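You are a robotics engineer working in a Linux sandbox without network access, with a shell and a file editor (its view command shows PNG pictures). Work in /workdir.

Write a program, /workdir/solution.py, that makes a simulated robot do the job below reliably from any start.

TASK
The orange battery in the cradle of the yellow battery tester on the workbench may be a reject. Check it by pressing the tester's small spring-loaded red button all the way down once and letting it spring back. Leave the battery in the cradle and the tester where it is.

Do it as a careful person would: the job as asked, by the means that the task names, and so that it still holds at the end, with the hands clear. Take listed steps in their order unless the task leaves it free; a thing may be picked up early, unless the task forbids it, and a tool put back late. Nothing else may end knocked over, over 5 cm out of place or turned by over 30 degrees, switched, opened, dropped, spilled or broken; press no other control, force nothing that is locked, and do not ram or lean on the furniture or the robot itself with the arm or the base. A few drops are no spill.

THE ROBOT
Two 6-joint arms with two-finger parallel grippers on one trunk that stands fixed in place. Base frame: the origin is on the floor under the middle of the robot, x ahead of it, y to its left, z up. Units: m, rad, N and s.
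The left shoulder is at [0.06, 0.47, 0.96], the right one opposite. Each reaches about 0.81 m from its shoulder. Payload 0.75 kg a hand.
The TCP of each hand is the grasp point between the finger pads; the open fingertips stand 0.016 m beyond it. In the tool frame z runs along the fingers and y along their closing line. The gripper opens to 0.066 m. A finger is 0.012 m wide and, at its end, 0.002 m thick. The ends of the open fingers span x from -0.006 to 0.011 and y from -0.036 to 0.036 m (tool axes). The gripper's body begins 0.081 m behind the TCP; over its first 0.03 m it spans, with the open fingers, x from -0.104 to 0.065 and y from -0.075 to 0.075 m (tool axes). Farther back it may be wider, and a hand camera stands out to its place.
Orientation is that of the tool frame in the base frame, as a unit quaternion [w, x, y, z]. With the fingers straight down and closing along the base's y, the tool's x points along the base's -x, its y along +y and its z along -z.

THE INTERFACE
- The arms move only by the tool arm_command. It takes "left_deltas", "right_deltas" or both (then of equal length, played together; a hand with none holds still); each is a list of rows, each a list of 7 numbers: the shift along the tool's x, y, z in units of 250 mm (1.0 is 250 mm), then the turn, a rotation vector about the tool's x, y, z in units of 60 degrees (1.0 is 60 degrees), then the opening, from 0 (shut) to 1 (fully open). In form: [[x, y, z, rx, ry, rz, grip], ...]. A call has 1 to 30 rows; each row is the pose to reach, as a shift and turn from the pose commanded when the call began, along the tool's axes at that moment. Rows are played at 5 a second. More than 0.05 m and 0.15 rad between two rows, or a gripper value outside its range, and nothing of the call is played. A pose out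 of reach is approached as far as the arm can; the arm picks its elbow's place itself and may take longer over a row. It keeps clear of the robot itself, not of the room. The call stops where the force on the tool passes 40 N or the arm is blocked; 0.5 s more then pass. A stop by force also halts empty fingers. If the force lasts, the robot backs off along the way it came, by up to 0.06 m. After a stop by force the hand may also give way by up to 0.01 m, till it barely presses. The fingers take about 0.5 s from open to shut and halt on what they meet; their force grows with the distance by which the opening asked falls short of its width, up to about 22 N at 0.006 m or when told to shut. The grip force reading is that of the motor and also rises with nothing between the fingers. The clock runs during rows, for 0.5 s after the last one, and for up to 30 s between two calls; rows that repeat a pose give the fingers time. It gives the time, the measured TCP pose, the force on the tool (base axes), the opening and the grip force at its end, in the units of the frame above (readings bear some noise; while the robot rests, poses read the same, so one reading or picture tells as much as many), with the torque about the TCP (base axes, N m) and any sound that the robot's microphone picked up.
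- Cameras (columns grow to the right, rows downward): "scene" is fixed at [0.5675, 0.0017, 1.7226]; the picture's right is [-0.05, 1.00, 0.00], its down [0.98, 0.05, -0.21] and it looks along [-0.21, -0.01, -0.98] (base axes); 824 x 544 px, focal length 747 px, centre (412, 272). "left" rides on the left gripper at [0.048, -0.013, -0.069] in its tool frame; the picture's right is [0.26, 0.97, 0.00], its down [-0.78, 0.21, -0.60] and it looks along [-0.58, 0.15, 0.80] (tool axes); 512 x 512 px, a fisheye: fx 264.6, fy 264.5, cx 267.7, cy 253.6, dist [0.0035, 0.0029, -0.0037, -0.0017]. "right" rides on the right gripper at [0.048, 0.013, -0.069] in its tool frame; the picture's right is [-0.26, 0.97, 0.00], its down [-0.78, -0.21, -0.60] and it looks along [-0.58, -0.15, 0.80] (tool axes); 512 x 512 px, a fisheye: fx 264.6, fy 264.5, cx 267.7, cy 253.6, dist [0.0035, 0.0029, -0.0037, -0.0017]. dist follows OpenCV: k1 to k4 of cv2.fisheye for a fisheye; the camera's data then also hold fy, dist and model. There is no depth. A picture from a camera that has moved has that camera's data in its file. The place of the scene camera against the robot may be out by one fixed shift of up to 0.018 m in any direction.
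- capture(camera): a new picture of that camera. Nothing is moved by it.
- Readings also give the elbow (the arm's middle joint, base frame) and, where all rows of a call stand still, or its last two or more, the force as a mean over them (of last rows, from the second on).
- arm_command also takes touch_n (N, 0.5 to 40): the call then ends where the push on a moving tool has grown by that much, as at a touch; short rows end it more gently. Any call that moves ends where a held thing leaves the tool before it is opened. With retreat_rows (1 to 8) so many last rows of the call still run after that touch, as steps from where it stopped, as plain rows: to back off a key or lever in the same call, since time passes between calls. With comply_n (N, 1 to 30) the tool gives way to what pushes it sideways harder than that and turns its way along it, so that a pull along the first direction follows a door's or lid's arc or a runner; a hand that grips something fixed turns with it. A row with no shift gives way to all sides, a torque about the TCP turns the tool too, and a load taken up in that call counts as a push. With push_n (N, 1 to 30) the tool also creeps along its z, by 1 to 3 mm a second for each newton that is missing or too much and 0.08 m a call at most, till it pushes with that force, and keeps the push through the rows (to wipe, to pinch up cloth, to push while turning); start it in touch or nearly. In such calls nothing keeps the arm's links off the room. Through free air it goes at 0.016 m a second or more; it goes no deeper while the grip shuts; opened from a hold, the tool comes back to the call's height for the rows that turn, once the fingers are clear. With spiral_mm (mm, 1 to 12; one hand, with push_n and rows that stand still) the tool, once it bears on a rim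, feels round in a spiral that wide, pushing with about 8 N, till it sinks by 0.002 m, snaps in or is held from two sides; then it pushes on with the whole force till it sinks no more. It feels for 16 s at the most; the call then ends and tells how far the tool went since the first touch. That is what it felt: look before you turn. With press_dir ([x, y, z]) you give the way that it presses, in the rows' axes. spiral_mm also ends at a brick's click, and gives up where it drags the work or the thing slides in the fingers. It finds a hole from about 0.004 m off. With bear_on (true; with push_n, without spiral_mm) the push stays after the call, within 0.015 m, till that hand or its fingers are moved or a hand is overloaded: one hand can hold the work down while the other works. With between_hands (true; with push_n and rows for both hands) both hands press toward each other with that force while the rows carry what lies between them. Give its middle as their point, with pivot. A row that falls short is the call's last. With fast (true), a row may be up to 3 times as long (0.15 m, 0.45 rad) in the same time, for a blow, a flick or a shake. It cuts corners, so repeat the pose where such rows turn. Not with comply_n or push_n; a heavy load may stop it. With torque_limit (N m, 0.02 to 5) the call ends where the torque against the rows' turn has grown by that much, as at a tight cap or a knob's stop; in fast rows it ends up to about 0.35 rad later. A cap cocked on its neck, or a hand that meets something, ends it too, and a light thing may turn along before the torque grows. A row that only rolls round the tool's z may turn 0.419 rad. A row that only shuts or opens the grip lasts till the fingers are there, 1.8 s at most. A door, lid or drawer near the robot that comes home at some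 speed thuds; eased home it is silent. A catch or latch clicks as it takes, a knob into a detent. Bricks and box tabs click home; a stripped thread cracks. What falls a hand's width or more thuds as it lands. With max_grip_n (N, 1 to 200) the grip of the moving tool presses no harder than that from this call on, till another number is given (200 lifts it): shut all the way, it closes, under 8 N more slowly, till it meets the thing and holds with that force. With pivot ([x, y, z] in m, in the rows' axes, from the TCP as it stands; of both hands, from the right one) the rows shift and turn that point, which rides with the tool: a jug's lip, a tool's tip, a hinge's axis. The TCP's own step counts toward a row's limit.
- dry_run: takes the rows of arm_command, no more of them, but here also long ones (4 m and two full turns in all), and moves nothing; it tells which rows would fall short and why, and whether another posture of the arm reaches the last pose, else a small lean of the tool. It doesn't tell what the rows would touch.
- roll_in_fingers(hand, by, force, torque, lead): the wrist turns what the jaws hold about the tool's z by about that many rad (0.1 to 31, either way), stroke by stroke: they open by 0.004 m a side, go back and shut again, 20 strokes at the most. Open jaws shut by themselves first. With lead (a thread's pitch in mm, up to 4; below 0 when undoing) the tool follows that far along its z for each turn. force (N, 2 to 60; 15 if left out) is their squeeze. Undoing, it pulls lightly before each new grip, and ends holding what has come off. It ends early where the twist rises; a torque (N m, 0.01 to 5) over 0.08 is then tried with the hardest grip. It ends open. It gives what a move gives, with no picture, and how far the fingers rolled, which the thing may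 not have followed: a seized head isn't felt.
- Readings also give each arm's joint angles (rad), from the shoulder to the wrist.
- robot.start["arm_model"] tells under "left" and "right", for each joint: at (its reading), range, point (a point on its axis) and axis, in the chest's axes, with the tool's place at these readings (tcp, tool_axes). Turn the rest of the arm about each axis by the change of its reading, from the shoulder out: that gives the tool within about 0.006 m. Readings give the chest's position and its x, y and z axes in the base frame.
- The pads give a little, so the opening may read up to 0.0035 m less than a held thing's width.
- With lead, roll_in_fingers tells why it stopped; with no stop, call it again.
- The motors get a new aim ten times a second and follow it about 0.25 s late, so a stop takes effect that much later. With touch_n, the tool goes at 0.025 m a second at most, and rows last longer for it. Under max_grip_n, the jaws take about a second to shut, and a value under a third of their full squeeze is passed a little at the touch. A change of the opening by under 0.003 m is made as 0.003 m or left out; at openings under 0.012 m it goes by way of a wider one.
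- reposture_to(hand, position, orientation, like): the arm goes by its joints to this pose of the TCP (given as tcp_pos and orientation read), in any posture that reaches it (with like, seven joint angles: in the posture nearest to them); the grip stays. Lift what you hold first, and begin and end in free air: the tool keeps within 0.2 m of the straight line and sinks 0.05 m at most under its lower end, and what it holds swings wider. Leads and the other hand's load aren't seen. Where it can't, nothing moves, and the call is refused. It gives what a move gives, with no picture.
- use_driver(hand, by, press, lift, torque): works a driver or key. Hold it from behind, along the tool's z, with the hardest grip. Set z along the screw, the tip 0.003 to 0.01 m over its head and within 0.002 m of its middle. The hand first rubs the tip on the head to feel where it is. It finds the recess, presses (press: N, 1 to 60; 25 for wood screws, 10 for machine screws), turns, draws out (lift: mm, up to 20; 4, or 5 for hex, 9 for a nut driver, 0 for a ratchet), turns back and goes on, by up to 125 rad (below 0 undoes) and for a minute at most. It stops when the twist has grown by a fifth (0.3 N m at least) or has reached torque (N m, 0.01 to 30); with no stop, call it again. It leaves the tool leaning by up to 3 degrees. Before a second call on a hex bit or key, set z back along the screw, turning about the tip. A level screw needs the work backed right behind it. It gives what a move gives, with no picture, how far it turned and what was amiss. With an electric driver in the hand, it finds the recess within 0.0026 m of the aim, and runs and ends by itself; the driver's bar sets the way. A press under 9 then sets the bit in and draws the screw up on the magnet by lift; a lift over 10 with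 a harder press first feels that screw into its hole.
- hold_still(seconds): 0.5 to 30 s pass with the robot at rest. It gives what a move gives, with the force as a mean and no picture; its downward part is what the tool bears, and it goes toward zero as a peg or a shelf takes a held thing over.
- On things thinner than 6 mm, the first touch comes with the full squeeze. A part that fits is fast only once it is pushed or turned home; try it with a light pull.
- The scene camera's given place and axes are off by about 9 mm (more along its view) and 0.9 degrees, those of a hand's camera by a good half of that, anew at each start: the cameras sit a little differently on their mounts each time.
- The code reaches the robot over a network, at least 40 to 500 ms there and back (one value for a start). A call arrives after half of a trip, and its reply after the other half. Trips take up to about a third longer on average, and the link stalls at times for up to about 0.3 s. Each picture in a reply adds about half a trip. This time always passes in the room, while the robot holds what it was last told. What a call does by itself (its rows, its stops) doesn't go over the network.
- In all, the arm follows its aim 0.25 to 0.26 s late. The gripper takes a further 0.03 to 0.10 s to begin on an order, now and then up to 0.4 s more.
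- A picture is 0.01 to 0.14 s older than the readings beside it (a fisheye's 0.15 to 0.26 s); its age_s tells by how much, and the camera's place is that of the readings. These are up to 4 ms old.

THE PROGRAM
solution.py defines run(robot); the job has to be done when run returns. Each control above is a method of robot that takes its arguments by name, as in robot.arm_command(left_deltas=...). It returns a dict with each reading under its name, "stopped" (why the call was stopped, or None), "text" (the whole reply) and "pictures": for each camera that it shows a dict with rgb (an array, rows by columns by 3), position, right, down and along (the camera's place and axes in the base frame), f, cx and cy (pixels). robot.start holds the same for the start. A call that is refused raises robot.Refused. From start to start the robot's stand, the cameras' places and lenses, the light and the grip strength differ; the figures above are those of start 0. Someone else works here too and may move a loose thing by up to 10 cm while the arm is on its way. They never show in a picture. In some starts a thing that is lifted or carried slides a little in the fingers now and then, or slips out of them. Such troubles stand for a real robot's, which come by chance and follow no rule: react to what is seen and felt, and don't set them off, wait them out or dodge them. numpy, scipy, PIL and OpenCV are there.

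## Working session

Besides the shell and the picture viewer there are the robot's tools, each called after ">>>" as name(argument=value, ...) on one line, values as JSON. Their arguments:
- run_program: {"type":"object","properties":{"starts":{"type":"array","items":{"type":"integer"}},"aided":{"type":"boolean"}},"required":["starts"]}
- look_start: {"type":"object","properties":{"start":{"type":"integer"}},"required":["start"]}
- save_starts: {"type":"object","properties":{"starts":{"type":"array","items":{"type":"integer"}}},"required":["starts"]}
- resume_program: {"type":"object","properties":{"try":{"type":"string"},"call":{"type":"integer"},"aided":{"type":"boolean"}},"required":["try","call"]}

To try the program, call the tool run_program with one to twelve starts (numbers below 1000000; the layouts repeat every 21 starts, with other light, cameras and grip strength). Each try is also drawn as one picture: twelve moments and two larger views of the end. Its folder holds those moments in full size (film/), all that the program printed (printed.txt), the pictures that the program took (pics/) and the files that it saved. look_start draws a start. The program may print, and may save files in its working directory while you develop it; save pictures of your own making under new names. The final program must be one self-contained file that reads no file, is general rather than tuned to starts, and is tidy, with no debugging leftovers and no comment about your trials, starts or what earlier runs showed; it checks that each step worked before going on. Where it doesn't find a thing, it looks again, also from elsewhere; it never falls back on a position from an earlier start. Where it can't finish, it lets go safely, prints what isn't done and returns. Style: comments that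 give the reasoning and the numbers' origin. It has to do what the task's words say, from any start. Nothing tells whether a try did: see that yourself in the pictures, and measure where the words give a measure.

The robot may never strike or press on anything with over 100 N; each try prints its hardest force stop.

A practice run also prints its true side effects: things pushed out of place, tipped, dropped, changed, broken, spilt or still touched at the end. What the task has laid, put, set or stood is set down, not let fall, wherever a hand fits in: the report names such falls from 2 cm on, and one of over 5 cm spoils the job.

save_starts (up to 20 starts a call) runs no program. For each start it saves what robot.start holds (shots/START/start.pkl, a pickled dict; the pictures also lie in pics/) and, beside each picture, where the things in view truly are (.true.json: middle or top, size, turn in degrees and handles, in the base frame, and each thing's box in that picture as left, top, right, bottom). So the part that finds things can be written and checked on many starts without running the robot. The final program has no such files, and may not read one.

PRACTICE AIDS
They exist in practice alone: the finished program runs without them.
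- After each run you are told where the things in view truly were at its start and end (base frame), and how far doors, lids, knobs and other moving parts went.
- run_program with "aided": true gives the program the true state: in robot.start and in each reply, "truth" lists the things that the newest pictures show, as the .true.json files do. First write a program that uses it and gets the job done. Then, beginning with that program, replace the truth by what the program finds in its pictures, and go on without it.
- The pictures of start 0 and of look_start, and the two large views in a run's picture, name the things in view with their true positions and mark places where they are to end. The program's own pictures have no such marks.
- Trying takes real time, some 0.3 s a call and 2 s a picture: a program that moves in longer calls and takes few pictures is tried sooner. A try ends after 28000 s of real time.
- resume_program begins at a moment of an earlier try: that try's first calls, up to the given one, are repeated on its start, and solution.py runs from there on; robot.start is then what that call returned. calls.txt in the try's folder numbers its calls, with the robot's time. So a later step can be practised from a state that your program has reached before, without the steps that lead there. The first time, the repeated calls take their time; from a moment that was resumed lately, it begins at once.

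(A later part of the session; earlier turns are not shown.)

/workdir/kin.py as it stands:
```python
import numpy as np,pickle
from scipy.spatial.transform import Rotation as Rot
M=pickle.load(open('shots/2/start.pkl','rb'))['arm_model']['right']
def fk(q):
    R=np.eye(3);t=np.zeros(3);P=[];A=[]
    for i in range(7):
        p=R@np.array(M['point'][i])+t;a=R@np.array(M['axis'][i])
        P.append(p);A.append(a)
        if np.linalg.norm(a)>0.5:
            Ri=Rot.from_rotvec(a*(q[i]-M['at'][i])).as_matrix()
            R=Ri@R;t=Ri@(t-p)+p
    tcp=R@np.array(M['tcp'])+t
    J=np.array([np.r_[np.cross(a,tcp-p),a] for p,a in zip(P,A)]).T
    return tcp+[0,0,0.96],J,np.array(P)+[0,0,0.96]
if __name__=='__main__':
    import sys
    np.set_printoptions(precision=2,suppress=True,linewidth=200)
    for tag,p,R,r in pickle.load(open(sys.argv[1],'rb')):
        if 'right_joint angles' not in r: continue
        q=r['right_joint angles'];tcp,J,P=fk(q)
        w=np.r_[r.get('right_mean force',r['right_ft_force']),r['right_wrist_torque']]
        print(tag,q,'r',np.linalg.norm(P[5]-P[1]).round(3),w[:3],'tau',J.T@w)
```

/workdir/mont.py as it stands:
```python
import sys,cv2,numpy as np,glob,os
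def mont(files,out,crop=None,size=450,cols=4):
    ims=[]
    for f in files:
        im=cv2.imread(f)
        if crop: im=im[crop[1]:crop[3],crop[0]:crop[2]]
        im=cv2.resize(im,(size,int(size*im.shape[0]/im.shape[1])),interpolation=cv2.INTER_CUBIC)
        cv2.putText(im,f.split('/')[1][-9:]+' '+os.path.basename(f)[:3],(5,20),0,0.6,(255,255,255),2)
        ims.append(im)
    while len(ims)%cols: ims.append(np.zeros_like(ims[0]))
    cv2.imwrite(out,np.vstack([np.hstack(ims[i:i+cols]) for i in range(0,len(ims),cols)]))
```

>>> run_program(starts=[0,1,5,6,7,8,9,10,11,14], aided=true)

```text
start 0: the program ran to its end; ended at 49 s after 47 calls; force stops 0; side effects: none; picture: runs/004_start0/film.png
truly, at the start (base frame, m): battery test button middle [0.589, -0.077, 0.933], slid to -0.0 (shut 0.0, open 0.005); vice handle middle [0.32, 0.23, 0.975], turned to 0.0 degrees (shut 0.0, open 360.0); vice jaw middle [0.423, 0.23, 0.974], slid to 0.0 (shut 0.0, open 0.043); rechargeable battery middle [0.455, -0.15, 0.907], turned -180.0 degrees; rechargeable battery middle [0.455, -0.21, 0.907], turned -180.0 degrees; rechargeable battery middle [0.455, -0.27, 0.907], turned -180.0 degrees; rechargeable battery middle [0.587, -0.025, 0.936], turned 90.0 degrees; battery tester middle [0.605, -0.04, 0.95], turned -90.0 degrees; charger switch middle [0.604, -0.297, 0.943], turned to -0.0 degrees (shut 0.0, open 50.0); battery charger middle [0.63, -0.25, 0.932], turned -90.0 degrees; driver drawer middle [0.574, 0.043, 0.777], slid to 0.0 (shut 0.0, open 0.33)
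truly, at the end (base frame, m): battery test button middle [0.586, -0.081, 0.933], slid to -0.0 (shut 0.0, open 0.005); rechargeable battery middle [0.582, -0.029, 0.936], turned 92.0 degrees; battery tester middle [0.601, -0.044, 0.95], turned -88.0 degrees; rechargeable battery middle [0.455, -0.15, 0.907], turned -180.0 degrees; vice handle middle [0.32, 0.23, 0.975], turned to 0.0 degrees (shut 0.0, open 360.0); rechargeable battery middle [0.455, -0.21, 0.907], turned -180.0 degrees; battery charger middle [0.63, -0.25, 0.932], turned -90.0 degrees; driver drawer middle [0.574, 0.043, 0.777], slid to 0.0 (shut 0.0, open 0.33); charger switch middle [0.604, -0.297, 0.943], turned to -0.0 degrees (shut 0.0, open 50.0); vice jaw middle [0.423, 0.23, 0.974], slid to 0.0 (shut 0.0, open 0.043); rechargeable battery middle [0.455, -0.27, 0.907], turned -180.0 degrees; radio tuning knob middle [0.866, 0.032, 0.956], turned to 0.0 degrees (shut 0.0, open 270.0); radio volume knob middle [0.866, 0.078, 0.956], turned to 0.0 degrees (shut 0.0, open 270.0); radio middle [0.917, 0.13, 0.996], turned -90.0 degrees; wrench drawer middle [0.574, -0.432, 0.777], slid to 0.0 (shut 0.0, open 0.33)
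truly, parts that move: battery test button slides from 0 (shut) to 5 (open) mm: -0 at the start, -0 to 1.8 on the way, -0 at the end; vice handle turns from 0 (shut) to 360 (open) degrees: 0 at the start, 0 to 0 on the way, 0 at the end; vice jaw slides from 0 (shut) to 43 (open) mm: 0 at the start, 0 to 0 on the way, 0 at the end; charger switch turns from 0 (shut) to 50 (open) degrees: -0 at the start, -0 to -0 on the way, -0 at the end; driver drawer slides from 0 (shut) to 330 (open) mm: 0 at the start, 0 to 0 on the way, 0 at the end; radio tuning knob turns from 0 (shut) to 270 (open) degrees: 0 at the start, 0 to 0 on the way, 0 at the end; radio volume knob turns from 0 (shut) to 270 (open) degrees: 0 at the start, 0 to 0 on the way, 0 at the end; wrench drawer slides from 0 (shut) to 330 (open) mm: 0 at the start, 0 to 0 on the way, 0 at the end
tilt 40.0 az 36.60906888839109

start 1: the program ran to its end; ended at 34 s after 43 calls; force stops 0; side effects: tester key is still touched; picture: runs/004_start1/film.png
truly, at the start (base frame, m): battery test button middle [0.589, -0.027, 0.933], slid to -0.0 (shut 0.0, open 0.005); vice handle middle [0.32, 0.28, 0.975], turned to 0.0 degrees (shut 0.0, open 360.0); vice jaw middle [0.423, 0.28, 0.974], slid to 0.0 (shut 0.0, open 0.043); rechargeable battery middle [0.455, -0.1, 0.907], turned -180.0 degrees; rechargeable battery middle [0.455, -0.16, 0.907], turned -180.0 degrees; rechargeable battery middle [0.455, -0.22, 0.907], turned -180.0 degrees; rechargeable battery middle [0.587, 0.025, 0.936], turned 90.0 degrees; battery tester middle [0.605, 0.01, 0.95], turned -90.0 degrees; charger switch middle [0.604, -0.247, 0.943], turned to -0.0 degrees (shut 0.0, open 50.0); battery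 charger middle [0.63, -0.2, 0.932], turned -90.0 degrees; driver drawer middle [0.574, 0.093, 0.777], slid to 0.0 (shut 0.0, open 0.33); sanding block middle [0.475, -0.47, 0.915], turned -180.0 degrees
truly, at the end (base frame, m): battery test button middle [0.589, -0.027, 0.931], slid to 0.0024 (shut 0.0, open 0.005); rechargeable battery middle [0.587, 0.025, 0.936], turned 90.0 degrees; battery tester middle [0.605, 0.01, 0.95], turned -90.0 degrees; rechargeable battery middle [0.455, -0.1, 0.907], turned -180.0 degrees; battery charger middle [0.63, -0.2, 0.932], turned -90.0 degrees; rechargeable battery middle [0.455, -0.16, 0.907], turned -180.0 degrees; driver drawer middle [0.574, 0.093, 0.777], slid to 0.0 (shut 0.0, open 0.33); charger switch middle [0.604, -0.247, 0.943], turned to -0.0 degrees (shut 0.0, open 50.0); vice handle middle [0.32, 0.28, 0.975], turned to 0.0 degrees (shut 0.0, open 360.0); rechargeable battery middle [0.455, -0.22, 0.907], turned -180.0 degrees; vice jaw middle [0.423, 0.28, 0.974], slid to 0.0 (shut 0.0, open 0.043); radio tuning knob middle [0.866, 0.081, 0.956], turned to 0.0 degrees (shut 0.0, open 270.0); radio volume knob middle [0.866, 0.128, 0.956], turned to 0.0 degrees (shut 0.0, open 270.0); wrench drawer middle [0.574, -0.382, 0.777], slid to 0.0 (shut 0.0, open 0.33); radio middle [0.917, 0.18, 0.996], turned -90.0 degrees
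truly, parts that move: battery test button slides from 0 (shut) to 5 (open) mm: -0 at the start, -0 to 5 on the way, 2.4 at the end; vice handle turns from 0 (shut) to 360 (open) degrees: 0 at the start, 0 to 0 on the way, 0 at the end; vice jaw slides from 0 (shut) to 43 (open) mm: 0 at the start, 0 to 0 on the way, 0 at the end; charger switch turns from 0 (shut) to 50 (open) degrees: -0 at the start, -0 to -0 on the way, -0 at the end; driver drawer slides from 0 (shut) to 330 (open) mm: 0 at the start, 0 to 0 on the way, 0 at the end; radio tuning knob turns from 0 (shut) to 270 (open) degrees: 0 at the start, 0 to 0 on the way, 0 at the end; radio volume knob turns from 0 (shut) to 270 (open) degrees: 0 at the start, 0 to 0 on the way, 0 at the end; wrench drawer slides from 0 (shut) to 330 (open) mm: 0 at the start, 0 to 0 on the way, 0 at the end
tilt 49.0 az 39.94378665894746

start 5: the program ran to its end; ended at 46 s after 41 calls; force stops 0; side effects: tester key is still touched; picture: runs/004_start5/film.png
truly, at the start (base frame, m): battery test button middle [0.639, -0.027, 0.933], slid to -0.0 (shut 0.0, open 0.005); vice handle middle [0.37, 0.28, 0.975], turned to 0.0 degrees (shut 0.0, open 360.0); vice jaw middle [0.473, 0.28, 0.974], slid to 0.0 (shut 0.0, open 0.043); rechargeable battery middle [0.505, -0.1, 0.907], turned -180.0 degrees; rechargeable battery middle [0.505, -0.16, 0.907], turned -180.0 degrees; rechargeable battery middle [0.505, -0.22, 0.907], turned -180.0 degrees; rechargeable battery middle [0.637, 0.025, 0.936], turned 90.0 degrees; battery tester middle [0.655, 0.01, 0.95], turned -90.0 degrees; charger switch middle [0.654, -0.247, 0.943], turned to -0.0 degrees (shut 0.0, open 50.0)
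truly, at the end (base frame, m): battery test button middle [0.639, -0.027, 0.931], slid to 0.0021 (shut 0.0, open 0.005); rechargeable battery middle [0.637, 0.025, 0.936], turned 90.0 degrees; battery tester middle [0.655, 0.01, 0.95], turned -90.0 degrees; rechargeable battery middle [0.505, -0.1, 0.907], turned -180.0 degrees; battery charger middle [0.68, -0.2, 0.932], turned -90.0 degrees; rechargeable battery middle [0.505, -0.16, 0.907], turned -180.0 degrees; charger switch middle [0.654, -0.247, 0.943], turned to -0.0 degrees (shut 0.0, open 50.0); driver drawer middle [0.624, 0.093, 0.777], slid to 0.0 (shut 0.0, open 0.33); rechargeable battery middle [0.505, -0.22, 0.907], turned -180.0 degrees; vice handle middle [0.37, 0.28, 0.975], turned to 0.0 degrees (shut 0.0, open 360.0); vice jaw middle [0.473, 0.28, 0.974], slid to 0.0 (shut 0.0, open 0.043); radio tuning knob middle [0.916, 0.082, 0.956], turned to 0.0 degrees (shut 0.0, open 270.0); radio volume knob middle [0.916, 0.128, 0.956], turned to 0.0 degrees (shut 0.0, open 270.0); wrench drawer middle [0.624, -0.382, 0.777], slid to 0.0 (shut 0.0, open 0.33); radio middle [0.967, 0.18, 0.996], turned -90.0 degrees
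truly, parts that move: battery test button slides from 0 (shut) to 5 (open) mm: -0 at the start, -0 to 5 on the way, 2.1 at the end; vice handle turns from 0 (shut) to 360 (open) degrees: 0 at the start, 0 to 0 on the way, 0 at the end; vice jaw slides from 0 (shut) to 43 (open) mm: 0 at the start, 0 to 0 on the way, 0 at the end; charger switch turns from 0 (shut) to 50 (open) degrees: -0 at the start, -0 to -0 on the way, -0 at the end; driver drawer slides from 0 (shut) to 330 (open) mm: 0 at the start, 0 to 0 on the way, 0 at the end; radio tuning knob turns from 0 (shut) to 270 (open) degrees: 0 at the start, 0 to 0 on the way, 0 at the end; radio volume knob turns from 0 (shut) to 270 (open) degrees: 0 at the start, 0 to 0 on the way, 0 at the end; wrench drawer slides from 0 (shut) to 330 (open) mm: 0 at the start, 0 to 0 on the way, 0 at the end
tilt 57.00000000000001 az 37.42004597335388

start 6: the program ran to its end; ended at 49 s after 41 calls; force stops 0; side effects: none; picture: runs/004_start6/film.png
truly, at the start (base frame, m): battery test button middle [0.589, -0.077, 0.933], slid to -0.0 (shut 0.0, open 0.005); vice handle middle [0.32, 0.23, 0.975], turned to 0.0 degrees (shut 0.0, open 360.0); vice jaw middle [0.423, 0.23, 0.974], slid to 0.0 (shut 0.0, open 0.043); rechargeable battery middle [0.455, -0.21, 0.907], turned -180.0 degrees; rechargeable battery middle [0.455, -0.15, 0.907], turned -180.0 degrees; rechargeable battery middle [0.455, -0.27, 0.907], turned -180.0 degrees; charger switch middle [0.604, -0.297, 0.943], turned to -0.0 degrees (shut 0.0, open 50.0); rechargeable battery middle [0.587, -0.025, 0.936], turned 90.0 degrees; battery tester middle [0.605, -0.04, 0.95], turned -90.0 degrees; battery charger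 middle [0.63, -0.25, 0.932], turned -90.0 degrees; sanding block middle [0.475, -0.52, 0.915], turned -180.0 degrees; driver drawer middle [0.574, 0.043, 0.777], slid to 0.0 (shut 0.0, open 0.33)
truly, at the end (base frame, m): battery test button middle [0.587, -0.078, 0.933], slid to 0.0003 (shut 0.0, open 0.005); battery tester middle [0.604, -0.041, 0.95], turned -90.0 degrees; rechargeable battery middle [0.586, -0.026, 0.936], turned 90.0 degrees; rechargeable battery middle [0.455, -0.15, 0.907], turned -180.0 degrees; battery charger middle [0.63, -0.25, 0.932], turned -90.0 degrees; rechargeable battery middle [0.455, -0.21, 0.907], turned -180.0 degrees; vice handle middle [0.32, 0.23, 0.975], turned to 0.0 degrees (shut 0.0, open 360.0); charger switch middle [0.604, -0.297, 0.943], turned to -0.0 degrees (shut 0.0, open 50.0); driver drawer middle [0.574, 0.043, 0.777], slid to 0.0 (shut 0.0, open 0.33); rechargeable battery middle [0.455, -0.27, 0.907], turned -180.0 degrees; vice jaw middle [0.423, 0.23, 0.974], slid to 0.0 (shut 0.0, open 0.043); radio tuning knob middle [0.866, 0.031, 0.956], turned to 0.0 degrees (shut 0.0, open 270.0); radio volume knob middle [0.866, 0.078, 0.956], turned to 0.0 degrees (shut 0.0, open 270.0); wrench drawer middle [0.574, -0.432, 0.777], slid to 0.0 (shut 0.0, open 0.33); radio middle [0.917, 0.13, 0.996], turned -90.0 degrees; sanding block middle [0.475, -0.52, 0.915], turned -180.0 degrees
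truly, parts that move: battery test button slides from 0 (shut) to 5 (open) mm: -0 at the start, -0 to 5 on the way, 0.3 at the end; vice handle turns from 0 (shut) to 360 (open) degrees: 0 at the start, 0 to 0 on the way, 0 at the end; vice jaw slides from 0 (shut) to 43 (open) mm: 0 at the start, 0 to 0 on the way, 0 at the end; charger switch turns from 0 (shut) to 50 (open) degrees: -0 at the start, -0 to -0 on the way, -0 at the end; driver drawer slides from 0 (shut) to 330 (open) mm: 0 at the start, 0 to 0 on the way, 0 at the end; wrench drawer slides from 0 (shut) to 330 (open) mm: 0 at the start, 0 to 0 on the way, 0 at the end; radio tuning knob turns from 0 (shut) to 270 (open) degrees: 0 at the start, 0 to 0 on the way, 0 at the end; radio volume knob turns from 0 (shut) to 270 (open) degrees: 0 at the start, 0 to 0 on the way, 0 at the end
tilt 40.0 az 36.60906888839109

start 7: the program ran to its end; ended at 46 s after 47 calls; force stops 0; side effects: none; picture: runs/004_start7/film.png
truly, at the start (base frame, m): battery test button middle [0.589, -0.027, 0.933], slid to -0.0 (shut 0.0, open 0.005); vice handle middle [0.32, 0.28, 0.975], turned to 0.0 degrees (shut 0.0, open 360.0); rechargeable battery middle [0.455, -0.16, 0.907], turned -180.0 degrees; rechargeable battery middle [0.455, -0.22, 0.907], turned -180.0 degrees; rechargeable battery middle [0.455, -0.1, 0.907], turned -180.0 degrees; vice jaw middle [0.423, 0.28, 0.974], slid to 0.0 (shut 0.0, open 0.043); charger switch middle [0.604, -0.247, 0.943], turned to -0.0 degrees (shut 0.0, open 50.0); rechargeable battery middle [0.587, 0.025, 0.936], turned 90.0 degrees; battery charger middle [0.63, -0.2, 0.932], turned -90.0 degrees; sanding block middle [0.475, -0.47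, 0.915], turned -180.0 degrees; battery tester middle [0.605, 0.01, 0.95], turned -90.0 degrees; driver drawer middle [0.574, 0.093, 0.777], slid to 0.0 (shut 0.0, open 0.33)
truly, at the end (base frame, m): battery test button middle [0.589, -0.026, 0.933], slid to -0.0 (shut 0.0, open 0.005); battery tester middle [0.605, 0.011, 0.95], turned -90.0 degrees; rechargeable battery middle [0.587, 0.026, 0.936], turned 90.0 degrees; rechargeable battery middle [0.455, -0.1, 0.907], turned -180.0 degrees; battery charger middle [0.63, -0.2, 0.932], turned -90.0 degrees; rechargeable battery middle [0.455, -0.16, 0.907], turned -180.0 degrees; vice handle middle [0.32, 0.28, 0.975], turned to 0.0 degrees (shut 0.0, open 360.0); driver drawer middle [0.574, 0.093, 0.777], slid to 0.0 (shut 0.0, open 0.33); rechargeable battery middle [0.455, -0.22, 0.907], turned -180.0 degrees; vice jaw middle [0.423, 0.28, 0.974], slid to 0.0 (shut 0.0, open 0.043); radio tuning knob middle [0.866, 0.081, 0.956], turned to 0.0 degrees (shut 0.0, open 270.0); radio volume knob middle [0.866, 0.128, 0.956], turned to 0.0 degrees (shut 0.0, open 270.0); wrench drawer middle [0.574, -0.382, 0.777], slid to 0.0 (shut 0.0, open 0.33); radio middle [0.917, 0.18, 0.996], turned -90.0 degrees; sanding block middle [0.475, -0.47, 0.915], turned -180.0 degrees
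truly, parts that move: battery test button slides from 0 (shut) to 5 (open) mm: -0 at the start, -0 to 1.3 on the way, -0 at the end; vice handle turns from 0 (shut) to 360 (open) degrees: 0 at the start, 0 to 0 on the way, 0 at the end; vice jaw slides from 0 (shut) to 43 (open) mm: 0 at the start, 0 to 0 on the way, 0 at the end; charger switch turns from 0 (shut) to 50 (open) degrees: -0 at the start, -0 to -0 on the way, -0 at the end; driver drawer slides from 0 (shut) to 330 (open) mm: 0 at the start, 0 to 0 on the way, 0 at the end; wrench drawer slides from 0 (shut) to 330 (open) mm: 0 at the start, 0 to 0 on the way, 0 at the end; radio tuning knob turns from 0 (shut) to 270 (open) degrees: 0 at the start, 0 to 0 on the way, 0 at the end; radio volume knob turns from 0 (shut) to 270 (open) degrees: 0 at the start, 0 to 0 on the way, 0 at the end
tilt 49.0 az 39.94378665894746

start 8: the program ran to its end; ended at 48 s after 47 calls; force stops 0; side effects: none; picture: runs/004_start8/film.png
truly, at the start (base frame, m): battery test button middle [0.639, -0.027, 0.933], slid to -0.0 (shut 0.0, open 0.005); vice handle middle [0.37, 0.28, 0.975], turned to 0.0 degrees (shut 0.0, open 360.0); vice jaw middle [0.473, 0.28, 0.974], slid to 0.0 (shut 0.0, open 0.043); rechargeable battery middle [0.505, -0.1, 0.907], turned -180.0 degrees; rechargeable battery middle [0.505, -0.16, 0.907], turned -180.0 degrees; rechargeable battery middle [0.505, -0.22, 0.907], turned -180.0 degrees; rechargeable battery middle [0.637, 0.025, 0.936], turned 90.0 degrees; charger switch middle [0.654, -0.247, 0.943], turned to -0.0 degrees (shut 0.0, open 50.0)
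truly, at the end (base frame, m): battery test button middle [0.64, -0.027, 0.933], slid to -0.0 (shut 0.0, open 0.005); rechargeable battery middle [0.637, 0.025, 0.936], turned 90.0 degrees; battery tester middle [0.656, 0.01, 0.95], turned -90.0 degrees; rechargeable battery middle [0.505, -0.1, 0.907], turned -180.0 degrees; rechargeable battery middle [0.505, -0.16, 0.907], turned -180.0 degrees; battery charger middle [0.68, -0.2, 0.932], turned -90.0 degrees; driver drawer middle [0.624, 0.093, 0.777], slid to 0.0 (shut 0.0, open 0.33); vice handle middle [0.37, 0.28, 0.975], turned to 0.0 degrees (shut 0.0, open 360.0); charger switch middle [0.654, -0.247, 0.943], turned to -0.0 degrees (shut 0.0, open 50.0); rechargeable battery middle [0.505, -0.22, 0.907], turned -180.0 degrees; vice jaw middle [0.473, 0.28, 0.974], slid to 0.0 (shut 0.0, open 0.043); radio tuning knob middle [0.916, 0.082, 0.956], turned to 0.0 degrees (shut 0.0, open 270.0); radio volume knob middle [0.916, 0.128, 0.956], turned to 0.0 degrees (shut 0.0, open 270.0); wrench drawer middle [0.624, -0.382, 0.777], slid to 0.0 (shut 0.0, open 0.33); radio middle [0.967, 0.18, 0.996], turned -90.0 degrees
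truly, parts that move: battery test button slides from 0 (shut) to 5 (open) mm: -0 at the start, -0 to 3.5 on the way, -0 at the end; vice handle turns from 0 (shut) to 360 (open) degrees: 0 at the start, 0 to 0 on the way, 0 at the end; vice jaw slides from 0 (shut) to 43 (open) mm: 0 at the start, 0 to 0 on the way, 0 at the end; charger switch turns from 0 (shut) to 50 (open) degrees: -0 at the start, -0 to -0 on the way, -0 at the end; driver drawer slides from 0 (shut) to 330 (open) mm: 0 at the start, 0 to 0 on the way, 0 at the end; radio tuning knob turns from 0 (shut) to 270 (open) degrees: 0 at the start, 0 to 0 on the way, 0 at the end; radio volume knob turns from 0 (shut) to 270 (open) degrees: 0 at the start, 0 to 0 on the way, 0 at the end; wrench drawer slides from 0 (shut) to 330 (open) mm: 0 at the start, 0 to 0 on the way, 0 at the end
tilt 57.00000000000001 az 37.42004597335388

start 9: the program ran to its end; ended at 35 s after 43 calls; force stops 0; side effects: tester key is still touched; picture: runs/004_start9/film.png
truly, at the start (base frame, m): battery test button middle [0.589, -0.077, 0.933], slid to -0.0 (shut 0.0, open 0.005); vice handle middle [0.32, 0.23, 0.975], turned to 0.0 degrees (shut 0.0, open 360.0); vice jaw middle [0.423, 0.23, 0.974], slid to 0.0 (shut 0.0, open 0.043); rechargeable battery middle [0.455, -0.15, 0.907], turned -180.0 degrees; rechargeable battery middle [0.455, -0.21, 0.907], turned -180.0 degrees; rechargeable battery middle [0.455, -0.27, 0.907], turned -180.0 degrees; rechargeable battery middle [0.587, -0.025, 0.936], turned 90.0 degrees; charger switch middle [0.604, -0.297, 0.943], turned to -0.0 degrees (shut 0.0, open 50.0); battery tester middle [0.605, -0.04, 0.95], turned -90.0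 degrees; battery charger middle [0.63, -0.25, 0.932], turned -90.0 degrees; driver drawer middle [0.574, 0.043, 0.777], slid to 0.0 (shut 0.0, open 0.33); sanding block middle [0.475, -0.52, 0.915], turned -180.0 degrees
truly, at the end (base frame, m): battery test button middle [0.585, -0.079, 0.93], slid to 0.0034 (shut 0.0, open 0.005); battery tester middle [0.602, -0.043, 0.95], turned -91.0 degrees; rechargeable battery middle [0.584, -0.027, 0.936], turned 89.0 degrees; rechargeable battery middle [0.455, -0.15, 0.907], turned -180.0 degrees; battery charger middle [0.63, -0.25, 0.932], turned -90.0 degrees; rechargeable battery middle [0.455, -0.21, 0.907], turned -180.0 degrees; vice handle middle [0.32, 0.23, 0.975], turned to 0.0 degrees (shut 0.0, open 360.0); charger switch middle [0.604, -0.297, 0.943], turned to -0.0 degrees (shut 0.0, open 50.0); driver drawer middle [0.574, 0.043, 0.777], slid to 0.0 (shut 0.0, open 0.33); rechargeable battery middle [0.455, -0.27, 0.907], turned -180.0 degrees; vice jaw middle [0.423, 0.23, 0.974], slid to 0.0 (shut 0.0, open 0.043); radio tuning knob middle [0.866, 0.032, 0.956], turned to 0.0 degrees (shut 0.0, open 270.0); radio volume knob middle [0.866, 0.078, 0.956], turned to 0.0 degrees (shut 0.0, open 270.0); wrench drawer middle [0.574, -0.432, 0.777], slid to 0.0 (shut 0.0, open 0.33); radio middle [0.917, 0.13, 0.996], turned -90.0 degrees
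truly, parts that move: battery test button slides from 0 (shut) to 5 (open) mm: -0 at the start, -0 to 5 on the way, 3.4 at the end; vice handle turns from 0 (shut) to 360 (open) degrees: 0 at the start, 0 to 0 on the way, 0 at the end; vice jaw slides from 0 (shut) to 43 (open) mm: 0 at the start, 0 to 0 on the way, 0 at the end; charger switch turns from 0 (shut) to 50 (open) degrees: -0 at the start, -0 to -0 on the way, -0 at the end; driver drawer slides from 0 (shut) to 330 (open) mm: 0 at the start, 0 to 0 on the way, 0 at the end; radio tuning knob turns from 0 (shut) to 270 (open) degrees: 0 at the start, 0 to 0 on the way, 0 at the end; radio volume knob turns from 0 (shut) to 270 (open) degrees: 0 at the start, 0 to 0 on the way, 0 at the end; wrench drawer slides from 0 (shut) to 330 (open) mm: 0 at the start, 0 to 0 on the way, 0 at the end
tilt 40.0 az 36.60906888839109

start 10: the program ran to its end; ended at 37 s after 47 calls; force stops 0; side effects: none; picture: runs/004_start10/film.png
truly, at the start (base frame, m): battery test button middle [0.589, -0.027, 0.933], slid to -0.0 (shut 0.0, open 0.005); vice handle middle [0.32, 0.28, 0.975], turned to 0.0 degrees (shut 0.0, open 360.0); rechargeable battery middle [0.455, -0.16, 0.907], turned -180.0 degrees; rechargeable battery middle [0.455, -0.22, 0.907], turned -180.0 degrees; vice jaw middle [0.423, 0.28, 0.974], slid to 0.0 (shut 0.0, open 0.043); rechargeable battery middle [0.455, -0.1, 0.907], turned -180.0 degrees; charger switch middle [0.604, -0.247, 0.943], turned to -0.0 degrees (shut 0.0, open 50.0); rechargeable battery middle [0.587, 0.025, 0.936], turned 90.0 degrees; battery charger middle [0.63, -0.2, 0.932], turned -90.0 degrees; battery tester middle [0.605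, 0.01, 0.95], turned -90.0 degrees; sanding block middle [0.475, -0.47, 0.915], turned -180.0 degrees; driver drawer middle [0.574, 0.093, 0.777], slid to 0.0 (shut 0.0, open 0.33)
truly, at the end (base frame, m): battery test button middle [0.59, -0.024, 0.933], slid to -0.0 (shut 0.0, open 0.005); rechargeable battery middle [0.588, 0.028, 0.936], turned 89.0 degrees; battery tester middle [0.606, 0.013, 0.95], turned -91.0 degrees; rechargeable battery middle [0.455, -0.1, 0.907], turned -180.0 degrees; rechargeable battery middle [0.455, -0.16, 0.907], turned -180.0 degrees; battery charger middle [0.63, -0.2, 0.932], turned -90.0 degrees; driver drawer middle [0.574, 0.093, 0.777], slid to 0.0 (shut 0.0, open 0.33); vice handle middle [0.32, 0.28, 0.975], turned to 0.0 degrees (shut 0.0, open 360.0); charger switch middle [0.604, -0.247, 0.943], turned to -0.0 degrees (shut 0.0, open 50.0); rechargeable battery middle [0.455, -0.22, 0.907], turned -180.0 degrees; vice jaw middle [0.423, 0.28, 0.974], slid to 0.0 (shut 0.0, open 0.043); radio tuning knob middle [0.866, 0.082, 0.956], turned to 0.0 degrees (shut 0.0, open 270.0); radio volume knob middle [0.866, 0.128, 0.956], turned to 0.0 degrees (shut 0.0, open 270.0); wrench drawer middle [0.574, -0.382, 0.777], slid to 0.0 (shut 0.0, open 0.33); radio middle [0.917, 0.18, 0.996], turned -90.0 degrees
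truly, parts that move: battery test button slides from 0 (shut) to 5 (open) mm: -0 at the start, -0 to -0 on the way, -0 at the end; vice handle turns from 0 (shut) to 360 (open) degrees: 0 at the start, 0 to 0 on the way, 0 at the end; vice jaw slides from 0 (shut) to 43 (open) mm: 0 at the start, 0 to 0 on the way, 0 at the end; charger switch turns from 0 (shut) to 50 (open) degrees: -0 at the start, -0 to -0 on the way, -0 at the end; driver drawer slides from 0 (shut) to 330 (open) mm: 0 at the start, 0 to 0 on the way, 0 at the end; radio tuning knob turns from 0 (shut) to 270 (open) degrees: 0 at the start, 0 to 0 on the way, 0 at the end; radio volume knob turns from 0 (shut) to 270 (open) degrees: 0 at the start, 0 to 0 on the way, 0 at the end; wrench drawer slides from 0 (shut) to 330 (open) mm: 0 at the start, 0 to 0 on the way, 0 at the end
tilt 49.0 az 39.94378665894746

start 11: the program ran to its end; ended at 42 s after 47 calls; force stops 0; side effects: none; picture: runs/004_start11/film.png
truly, at the start (base frame, m): battery test button middle [0.639, -0.027, 0.933], slid to -0.0 (shut 0.0, open 0.005); vice handle middle [0.37, 0.28, 0.975], turned to 0.0 degrees (shut 0.0, open 360.0); vice jaw middle [0.473, 0.28, 0.974], slid to 0.0 (shut 0.0, open 0.043); rechargeable battery middle [0.505, -0.1, 0.907], turned -180.0 degrees; rechargeable battery middle [0.505, -0.16, 0.907], turned -180.0 degrees; rechargeable battery middle [0.505, -0.22, 0.907], turned -180.0 degrees; rechargeable battery middle [0.637, 0.025, 0.936], turned 90.0 degrees; battery tester middle [0.655, 0.01, 0.95], turned -90.0 degrees; charger switch middle [0.654, -0.247, 0.943], turned to -0.0 degrees (shut 0.0, open 50.0)
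truly, at the end (base frame, m): battery test button middle [0.641, -0.028, 0.933], slid to -0.0 (shut 0.0, open 0.005); rechargeable battery middle [0.638, 0.024, 0.936], turned 91.0 degrees; battery tester middle [0.656, 0.009, 0.95], turned -89.0 degrees; rechargeable battery middle [0.505, -0.1, 0.907], turned -180.0 degrees; rechargeable battery middle [0.505, -0.16, 0.907], turned -180.0 degrees; battery charger middle [0.68, -0.2, 0.932], turned -90.0 degrees; driver drawer middle [0.624, 0.093, 0.777], slid to 0.0 (shut 0.0, open 0.33); rechargeable battery middle [0.505, -0.22, 0.907], turned -180.0 degrees; vice handle middle [0.37, 0.28, 0.975], turned to 0.0 degrees (shut 0.0, open 360.0); vice jaw middle [0.473, 0.28, 0.974], slid to 0.0 (shut 0.0, open 0.043); radio tuning knob middle [0.916, 0.081, 0.956], turned to 0.0 degrees (shut 0.0, open 270.0); radio volume knob middle [0.916, 0.128, 0.956], turned to 0.0 degrees (shut 0.0, open 270.0); wrench drawer middle [0.624, -0.382, 0.777], slid to 0.0 (shut 0.0, open 0.33); radio middle [0.967, 0.18, 0.996], turned -90.0 degrees
truly, parts that move: battery test button slides from 0 (shut) to 5 (open) mm: -0 at the start, -0 to 4.4 on the way, -0 at the end; vice handle turns from 0 (shut) to 360 (open) degrees: 0 at the start, 0 to 0 on the way, 0 at the end; vice jaw slides from 0 (shut) to 43 (open) mm: 0 at the start, 0 to 0 on the way, 0 at the end; charger switch turns from 0 (shut) to 50 (open) degrees: -0 at the start, -0 to -0 on the way, -0 at the end; driver drawer slides from 0 (shut) to 330 (open) mm: 0 at the start, 0 to 0 on the way, 0 at the end; radio tuning knob turns from 0 (shut) to 270 (open) degrees: 0 at the start, 0 to 0 on the way, 0 at the end; radio volume knob turns from 0 (shut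) to 270 (open) degrees: 0 at the start, 0 to 0 on the way, 0 at the end; wrench drawer slides from 0 (shut) to 330 (open) mm: 0 at the start, 0 to 0 on the way, 0 at the end
tilt 57.00000000000001 az 37.42004597335388

start 14: the program ran to its end; ended at 43 s after 47 calls; force stops 0; side effects: none; picture: runs/004_start14/film.png
truly, at the start (base frame, m): battery test button middle [0.639, -0.027, 0.933], slid to -0.0 (shut 0.0, open 0.005); vice handle middle [0.37, 0.28, 0.975], turned to 0.0 degrees (shut 0.0, open 360.0); vice jaw middle [0.473, 0.28, 0.974], slid to 0.0 (shut 0.0, open 0.043); rechargeable battery middle [0.505, -0.1, 0.907], turned -180.0 degrees; rechargeable battery middle [0.505, -0.16, 0.907], turned -180.0 degrees; rechargeable battery middle [0.505, -0.22, 0.907], turned -180.0 degrees; rechargeable battery middle [0.637, 0.025, 0.936], turned 90.0 degrees; charger switch middle [0.654, -0.247, 0.943], turned to -0.0 degrees (shut 0.0, open 50.0); battery tester middle [0.655, 0.01, 0.95], turned -90.0 degrees
truly, at the end (base frame, m): battery test button middle [0.639, -0.027, 0.933], slid to -0.0 (shut 0.0, open 0.005); battery tester middle [0.655, 0.01, 0.95], turned -90.0 degrees; rechargeable battery middle [0.637, 0.025, 0.936], turned 90.0 degrees; rechargeable battery middle [0.505, -0.1, 0.907], turned -180.0 degrees; battery charger middle [0.68, -0.2, 0.932], turned -90.0 degrees; rechargeable battery middle [0.505, -0.16, 0.907], turned -180.0 degrees; charger switch middle [0.654, -0.247, 0.943], turned to -0.0 degrees (shut 0.0, open 50.0); rechargeable battery middle [0.505, -0.22, 0.907], turned -180.0 degrees; driver drawer middle [0.624, 0.093, 0.777], slid to 0.0 (shut 0.0, open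 0.33); vice handle middle [0.37, 0.28, 0.975], turned to 0.0 degrees (shut 0.0, open 360.0); vice jaw middle [0.473, 0.28, 0.974], slid to 0.0 (shut 0.0, open 0.043); radio tuning knob middle [0.916, 0.081, 0.956], turned to 0.0 degrees (shut 0.0, open 270.0); radio volume knob middle [0.916, 0.128, 0.956], turned to 0.0 degrees (shut 0.0, open 270.0); wrench drawer middle [0.624, -0.382, 0.777], slid to 0.0 (shut 0.0, open 0.33); radio middle [0.967, 0.18, 0.996], turned -90.0 degrees
truly, parts that move: battery test button slides from 0 (shut) to 5 (open) mm: -0 at the start, -0 to -0 on the way, -0 at the end; vice handle turns from 0 (shut) to 360 (open) degrees: 0 at the start, 0 to 0 on the way, 0 at the end; vice jaw slides from 0 (shut) to 43 (open) mm: 0 at the start, 0 to 0 on the way, 0 at the end; charger switch turns from 0 (shut) to 50 (open) degrees: -0 at the start, -0 to -0 on the way, -0 at the end; driver drawer slides from 0 (shut) to 330 (open) mm: 0 at the start, 0 to 0 on the way, 0 at the end; radio tuning knob turns from 0 (shut) to 270 (open) degrees: 0 at the start, 0 to 0 on the way, 0 at the end; radio volume knob turns from 0 (shut) to 270 (open) degrees: 0 at the start, 0 to 0 on the way, 0 at the end; wrench drawer slides from 0 (shut) to 330 (open) mm: 0 at the start, 0 to 0 on the way, 0 at the end
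tilt 57.00000000000001 az 37.42004597335388
```

```bash
cd /workdir && cat > ana.py <<'E'
import pickle,sys,numpy as np
from kin import fk
np.set_printoptions(precision=1,suppress=True,linewidth=200)
for s in sys.argv[2:]:
    L=pickle.load(open(f'runs/{sys.argv[1]}_start{s}/log.pkl','rb'))
    print('start',s)
    for tag,p,R,r in L:
        if 'right_joint angles' not in r or tag in('start','mid','look'): continue
        if tag.startswith('press') and int(tag[5:])%2==0: continue
        q=r['right_joint angles'];tcp,J,P=fk(q)
        F=np.array(r.get('right_mean force'));m=np.array(r['right_tcp_pos'])
        now=[t['now'] for t in r.get('truth',[]) if t['name']=='battery test button']
        print('  %-12s r %.3f'%(tag,np.linalg.norm(P[5]-P[1])),'tcp',m*1000,'err',(m-p)*1000,'F',F,now)
E
python3 ana.py 004 0 1 7 10 14
python3 -c "
from mont import *
fs=[]
for s in (0,7,8,10,11,14):
    g=sorted(glob.glob(f'runs/004_start{s}/pics/*_right.png'))
    fs+=[g[6],g[9],g[13],g[-2]]
mont(fs,'a.png',crop=(170,100,370,260),size=360,cols=4)
"
```

```text
start 0
  shut         r 0.527 tcp [ 529.9 -121.4 1069. ] err [-1.4 -1.5  1.7] F [-10.3  -7.   -2.7] [-0.0]
  app0.02,0.05 r 0.547 tcp [ 570.6  -90.2 1005.2] err [-2.3 -1.7 -0.5] F [-16.5 -11.8  -2.4] [-0.0]
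  app0.0,0.03  r 0.561 tcp [588.1 -76.8 988.5] err [-1.7 -0.4  0.7] F [-20.2 -14.6  -4.6] [-0.0]
  app0,0.018   r 0.557 tcp [587.9 -76.9 979. ] err [-1.3  0.8  4.4] F [3.  2.4 6.1] [-0.0]
  press1       r 0.556 tcp [588.9 -76.9 973.9] err [-0.3  0.8  5.3] F [2.2 2.2 6.6] [-0.0]
  press3       r 0.554 tcp [588.6 -77.  966.8] err [-0.6  0.7  4.2] F [3.6 3.  6.1] [-0.0]
  press5       r 0.552 tcp [588.5 -77.3 961.7] err [-0.7  0.4  5.1] F [0.2 0.4 5.6] [-0.0]
  press7       r 0.550 tcp [588.8 -77.2 955.8] err [-0.4  0.5  5.2] F [-0.7 -0.9  5.2] [-0.0]
  press9       r 0.549 tcp [588.9 -77.  950.8] err [-0.3  0.7  6.2] F [0.7 1.3 5.8] [-0.0]
  press11      r 0.548 tcp [589.2 -76.6 946.4] err [0.  1.1 7.8] F [3.6 3.1 7.3] [0.0015]
  press13      r 0.547 tcp [590.3 -76.2 945.8] err [ 1.1  1.5 13.2] F [3.  2.6 9.9] [0.0015]
  press15      r 0.546 tcp [591.4 -75.7 945.5] err [ 2.2  2.  18.9] F [ 4.6  3.  12.8] [0.0018]
  up           r 0.545 tcp [582.4 -82.7 945.8] err [  1.2   1.  -20.8] F [16.4 12.6 -2.5] [-0.0]
start 1
  shut         r 0.522 tcp [ 529.6  -75.3 1068.3] err [-2.  -0.2  1.5] F [-13.7 -10.5  -3.7] [-0.0]
  app0.02,0.05 r 0.545 tcp [ 569.1  -43.1 1006.4] err [-2.8 -0.4  1.1] F [-16.7 -13.2  -2.4] [-0.0]
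  app0.0,0.03  r 0.559 tcp [586.  -29.3 988. ] err [-2.1  0.4  2.3] F [-19.8 -15.8  -4. ] [-0.0]
  app0,0.018   r 0.556 tcp [586.8 -29.4 979.8] err [-0.6  1.2  7.3] F [2.4 1.9 6.3] [-0.0]
  press1       r 0.554 tcp [587.  -29.5 973.2] err [-0.4  1.1  6.7] F [2.5 2.1 6.1] [-0.0]
  press3       r 0.553 tcp [587.  -29.5 966.1] err [-0.4  1.1  5.6] F [-1.9 -1.6  4.8] [-0.0]
  press5       r 0.552 tcp [587.6 -29.4 960.7] err [0.2 1.2 6.2] F [-2.8 -1.9  4.1] [-0.0]
  press7       r 0.551 tcp [587.5 -29.3 955.6] err [0.1 1.3 7.1] F [2.4 2.  6.2] [-0.0]
  press9       r 0.550 tcp [587.7 -29.2 951.4] err [0.3 1.4 8.9] F [2.6 2.8 6.4] [0.0014]
  press11      r 0.549 tcp [588.5 -28.7 947.7] err [ 1.1  1.9 11.2] F [-1.1 -0.9  7.2] [0.005]
  press13      r 0.548 tcp [589.4 -27.7 947.4] err [ 2.   2.9 16.9] F [-0.8 -0.7  8.6] [0.005]
  up           r 0.546 tcp [580.8 -34.9 950.6] err [  1.1   2.1 -19.9] F [18.9 15.8 -1.4] [0.0024]
start 7
  shut         r 0.521 tcp [ 529.4  -75.4 1068.3] err [-2.2 -0.3  1.5] F [-12.6 -10.2  -4.4] [-0.0]
  app0.02,0.05 r 0.544 tcp [ 569.3  -43.7 1004.9] err [-2.8 -1.1 -0.4] F [-16.2 -12.7  -2. ] [-0.0]
  app0.0,0.03  r 0.559 tcp [586.6 -29.8 988.3] err [-1.5 -0.8  1.1] F [-18.8 -15.2  -4.1] [-0.0]
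  app0,0.018   r 0.556 tcp [586.9 -30.1 977.7] err [ 0.1 -0.7  4. ] F [1.3 1.6 5.3] [-0.0]
  press1       r 0.554 tcp [587.1 -30.1 972.7] err [ 0.3 -0.7  5. ] F [3.7 2.5 6.2] [-0.0]
  press3       r 0.553 tcp [586.7 -30.2 967.2] err [-0.1 -0.8  5.5] F [3.2 2.4 5.9] [-0.0]
  press5       r 0.551 tcp [586.8 -30.2 961. ] err [ 0.  -0.8  5.3] F [3.4 2.8 5.6] [-0.0]
  press7       r 0.550 tcp [586.8 -30.  955.7] err [ 0.  -0.6  6. ] F [3.3 2.6 5.6] [-0.0]
  press9       r 0.550 tcp [587.5 -29.4 950.2] err [ 0.7 -0.   6.5] F [2.9 1.6 6.1] [0.0001]
  press11      r 0.548 tcp [588.  -29.5 946.4] err [ 1.2 -0.1  8.7] F [3.1 2.  7.2] [0.0013]
  press13      r 0.548 tcp [589.  -28.9 944.3] err [ 2.2  0.5 12.6] F [3.8 2.4 8.8] [-0.0]
  press15      r 0.547 tcp [590.6 -28.2 944.1] err [ 3.8  1.2 18.4] F [2.9 1.9 9.9] [-0.0]
  up           r 0.545 tcp [580.7 -35.4 944.4] err [  1.6   0.4 -21.3] F [14.2 11.2 -3. ] [-0.0]
start 10
  shut         r 0.520 tcp [ 528.9  -77.3 1068.5] err [-2.7 -2.2  1.7] F [-8.8 -6.7 -0.9] [-0.0]
  app0.02,0.05 r 0.546 tcp [ 569.7  -42.1 1004.4] err [-2.9 -1.4 -0.7] F [-16.9 -14.5  -2.8] [-0.0]
  app0.0,0.03  r 0.559 tcp [586.  -29.  988.4] err [-2.2 -0.3  0.9] F [-21.1 -16.1  -4.5] [-0.0]
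  app0,0.018   r 0.556 tcp [586.8 -28.6 980. ] err [-0.7  1.3  6.1] F [4.2 3.8 6.2] [-0.0]
  press1       r 0.555 tcp [586.6 -28.6 972.9] err [-0.9  1.3  5. ] F [2.5 3.1 6. ] [-0.0]
  press3       r 0.553 tcp [587.  -28.7 967.9] err [-0.5  1.2  6. ] F [4.1 3.5 6.5] [-0.0]
  press5       r 0.552 tcp [587.5 -28.6 960.1] err [0.  1.3 4.2] F [1.1 1.3 5.4] [-0.0]
  press7       r 0.550 tcp [587.  -29.3 954.2] err [-0.5  0.6  4.3] F [4.8 4.  6.2] [-0.0]
  press9       r 0.549 tcp [587.4 -29.  947.8] err [-0.1  0.9  3.9] F [3.8 3.2 5.9] [-0.0]
  press11      r 0.548 tcp [587.9 -29.1 943.7] err [0.4 0.8 5.8] F [-1.7 -1.2  5.8] [-0.0]
  press13      r 0.547 tcp [588.8 -29.5 941. ] err [1.3 0.4 9.1] F [5.4 4.  8.1] [-0.0]
  press15      r 0.546 tcp [590.1 -29.8 939. ] err [ 2.6  0.1 13.1] F [5.6 3.  9.8] [-0.0]
  up           r 0.545 tcp [581.9 -36.3 942.4] err [  2.1  -0.  -23.5] F [18.1 14.8 -3.2] [-0.0]
start 14
  shut         r 0.531 tcp [ 575.8  -73.2 1068.7] err [-1.7  0.8  2.8] F [-10.   -6.7  -1.5] [-0.0]
  app0.02,0.05 r 0.556 tcp [ 616.2  -44.8 1004.9] err [-2.7 -0.3  1.7] F [-15.1 -11.4  -0.3] [-0.0]
  app0.0,0.03  r 0.573 tcp [634.7 -30.7 985.9] err [-1.1  0.5  1.7] F [-19.1 -15.3  -2.2] [-0.0]
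  app0,0.018   r 0.569 tcp [633.8 -31.3 974.2] err [-0.4  0.7  1.9] F [4.6 3.1 5.6] [-0.0]
  press1       r 0.568 tcp [633.3 -32.  970.2] err [-0.9  0.   3.9] F [-1.4 -0.2  4.2] [-0.0]
  press3       r 0.567 tcp [633.9 -31.8 966.5] err [-0.3  0.2  6.2] F [2.1 1.3 5.7] [-0.0]
  press5       r 0.565 tcp [634.  -32.  961.2] err [-0.2  0.   6.9] F [2.4 2.5 5.7] [-0.0]
  press7       r 0.565 tcp [634.5 -31.8 953.8] err [0.3 0.2 5.5] F [2.5 2.  6. ] [-0.0]
  press9       r 0.564 tcp [634.3 -31.6 948.1] err [0.1 0.4 5.8] F [2.4 2.4 5.9] [-0.0]
  press11      r 0.563 tcp [635.2 -31.2 942.3] err [1.  0.8 6. ] F [4.3 3.4 6.3] [-0.0]
  press13      r 0.562 tcp [636.1 -30.6 942. ] err [ 1.9  1.4 11.7] F [12.1  8.8  8.4] [-0.0]
  press15      r 0.561 tcp [636.3 -30.2 942. ] err [ 2.1  1.8 17.7] F [9.6 7.8 9.3] [-0.0]
  up           r 0.557 tcp [626.8 -36.9 942.5] err [  0.5   1.2 -21.8] F [19.4 16.2 -2.6] [-0.0]
```

View /workdir/a.png

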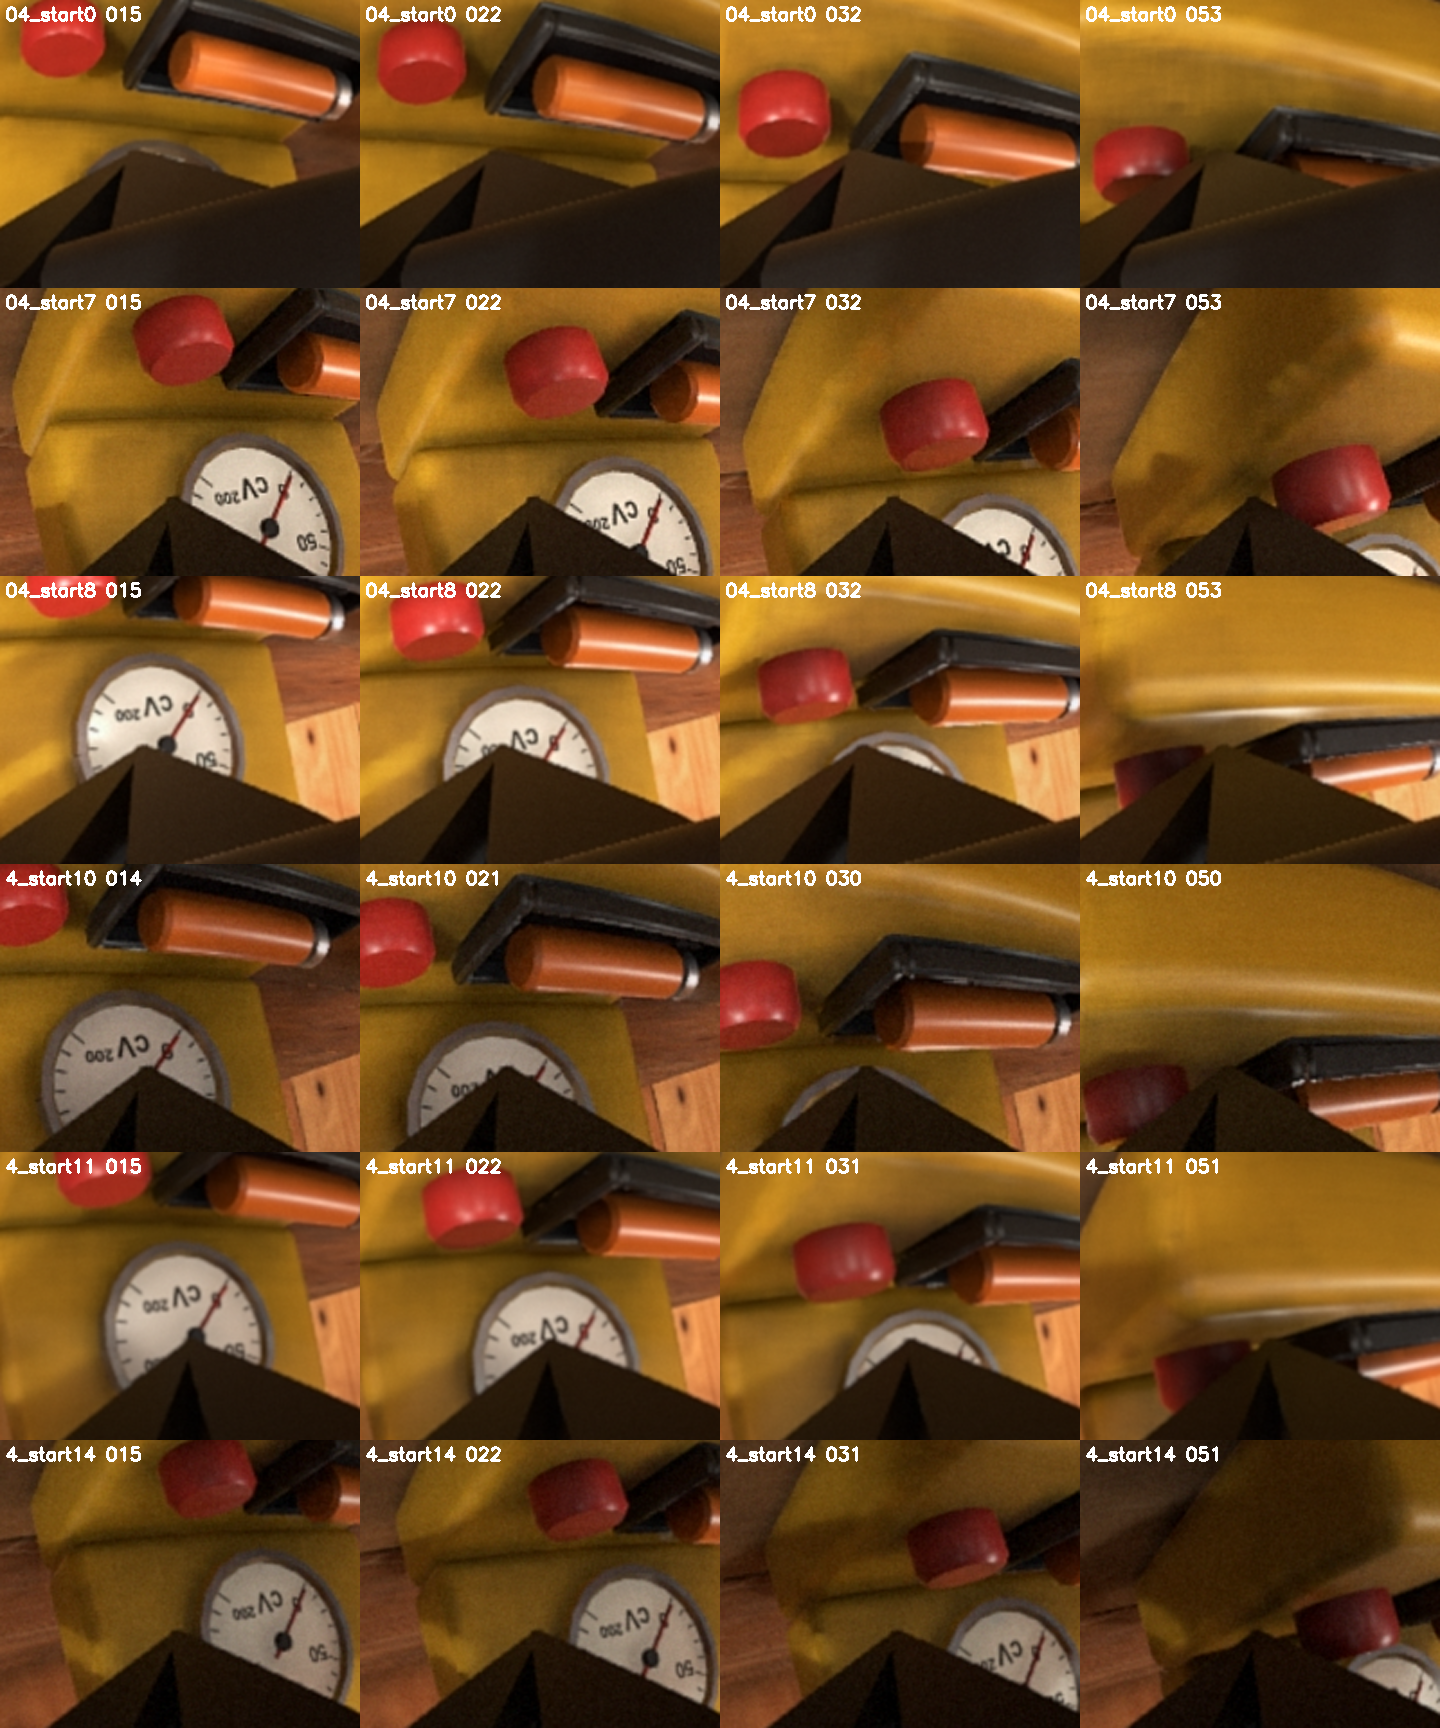

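```bash
cd /workdir && cat > fing0.py <<'E'
import pickle,numpy as np,cv2
ims=[]
for s in (1,7):
    L=pickle.load(open(f'runs/004_start{s}/log.pkl','rb'))
    P={t:r['pictures']['right'] for t,p,R,r in L if 'right' in r.get('pictures',{})}
    f=[P[k]['rgb'].astype(np.float32) for k in ('start','mid','look')]
    m=np.mean([x[...,0]-0.5*x[...,2] for x in f],0)
    m=np.clip(m*1.8,0,255).astype(np.uint8)
    row=[cv2.cvtColor(m,cv2.COLOR_GRAY2BGR),P['mid']['rgb'][...,::-1],P['shut']['rgb'][...,::-1]]
    ims.append(np.hstack([cv2.resize(x[140:400,100:440],None,fx=1.8,fy=1.8) for x in row]))
cv2.imwrite('a.png',np.vstack(ims))
E
python3 fing0.py
```

```text
(no output)
```

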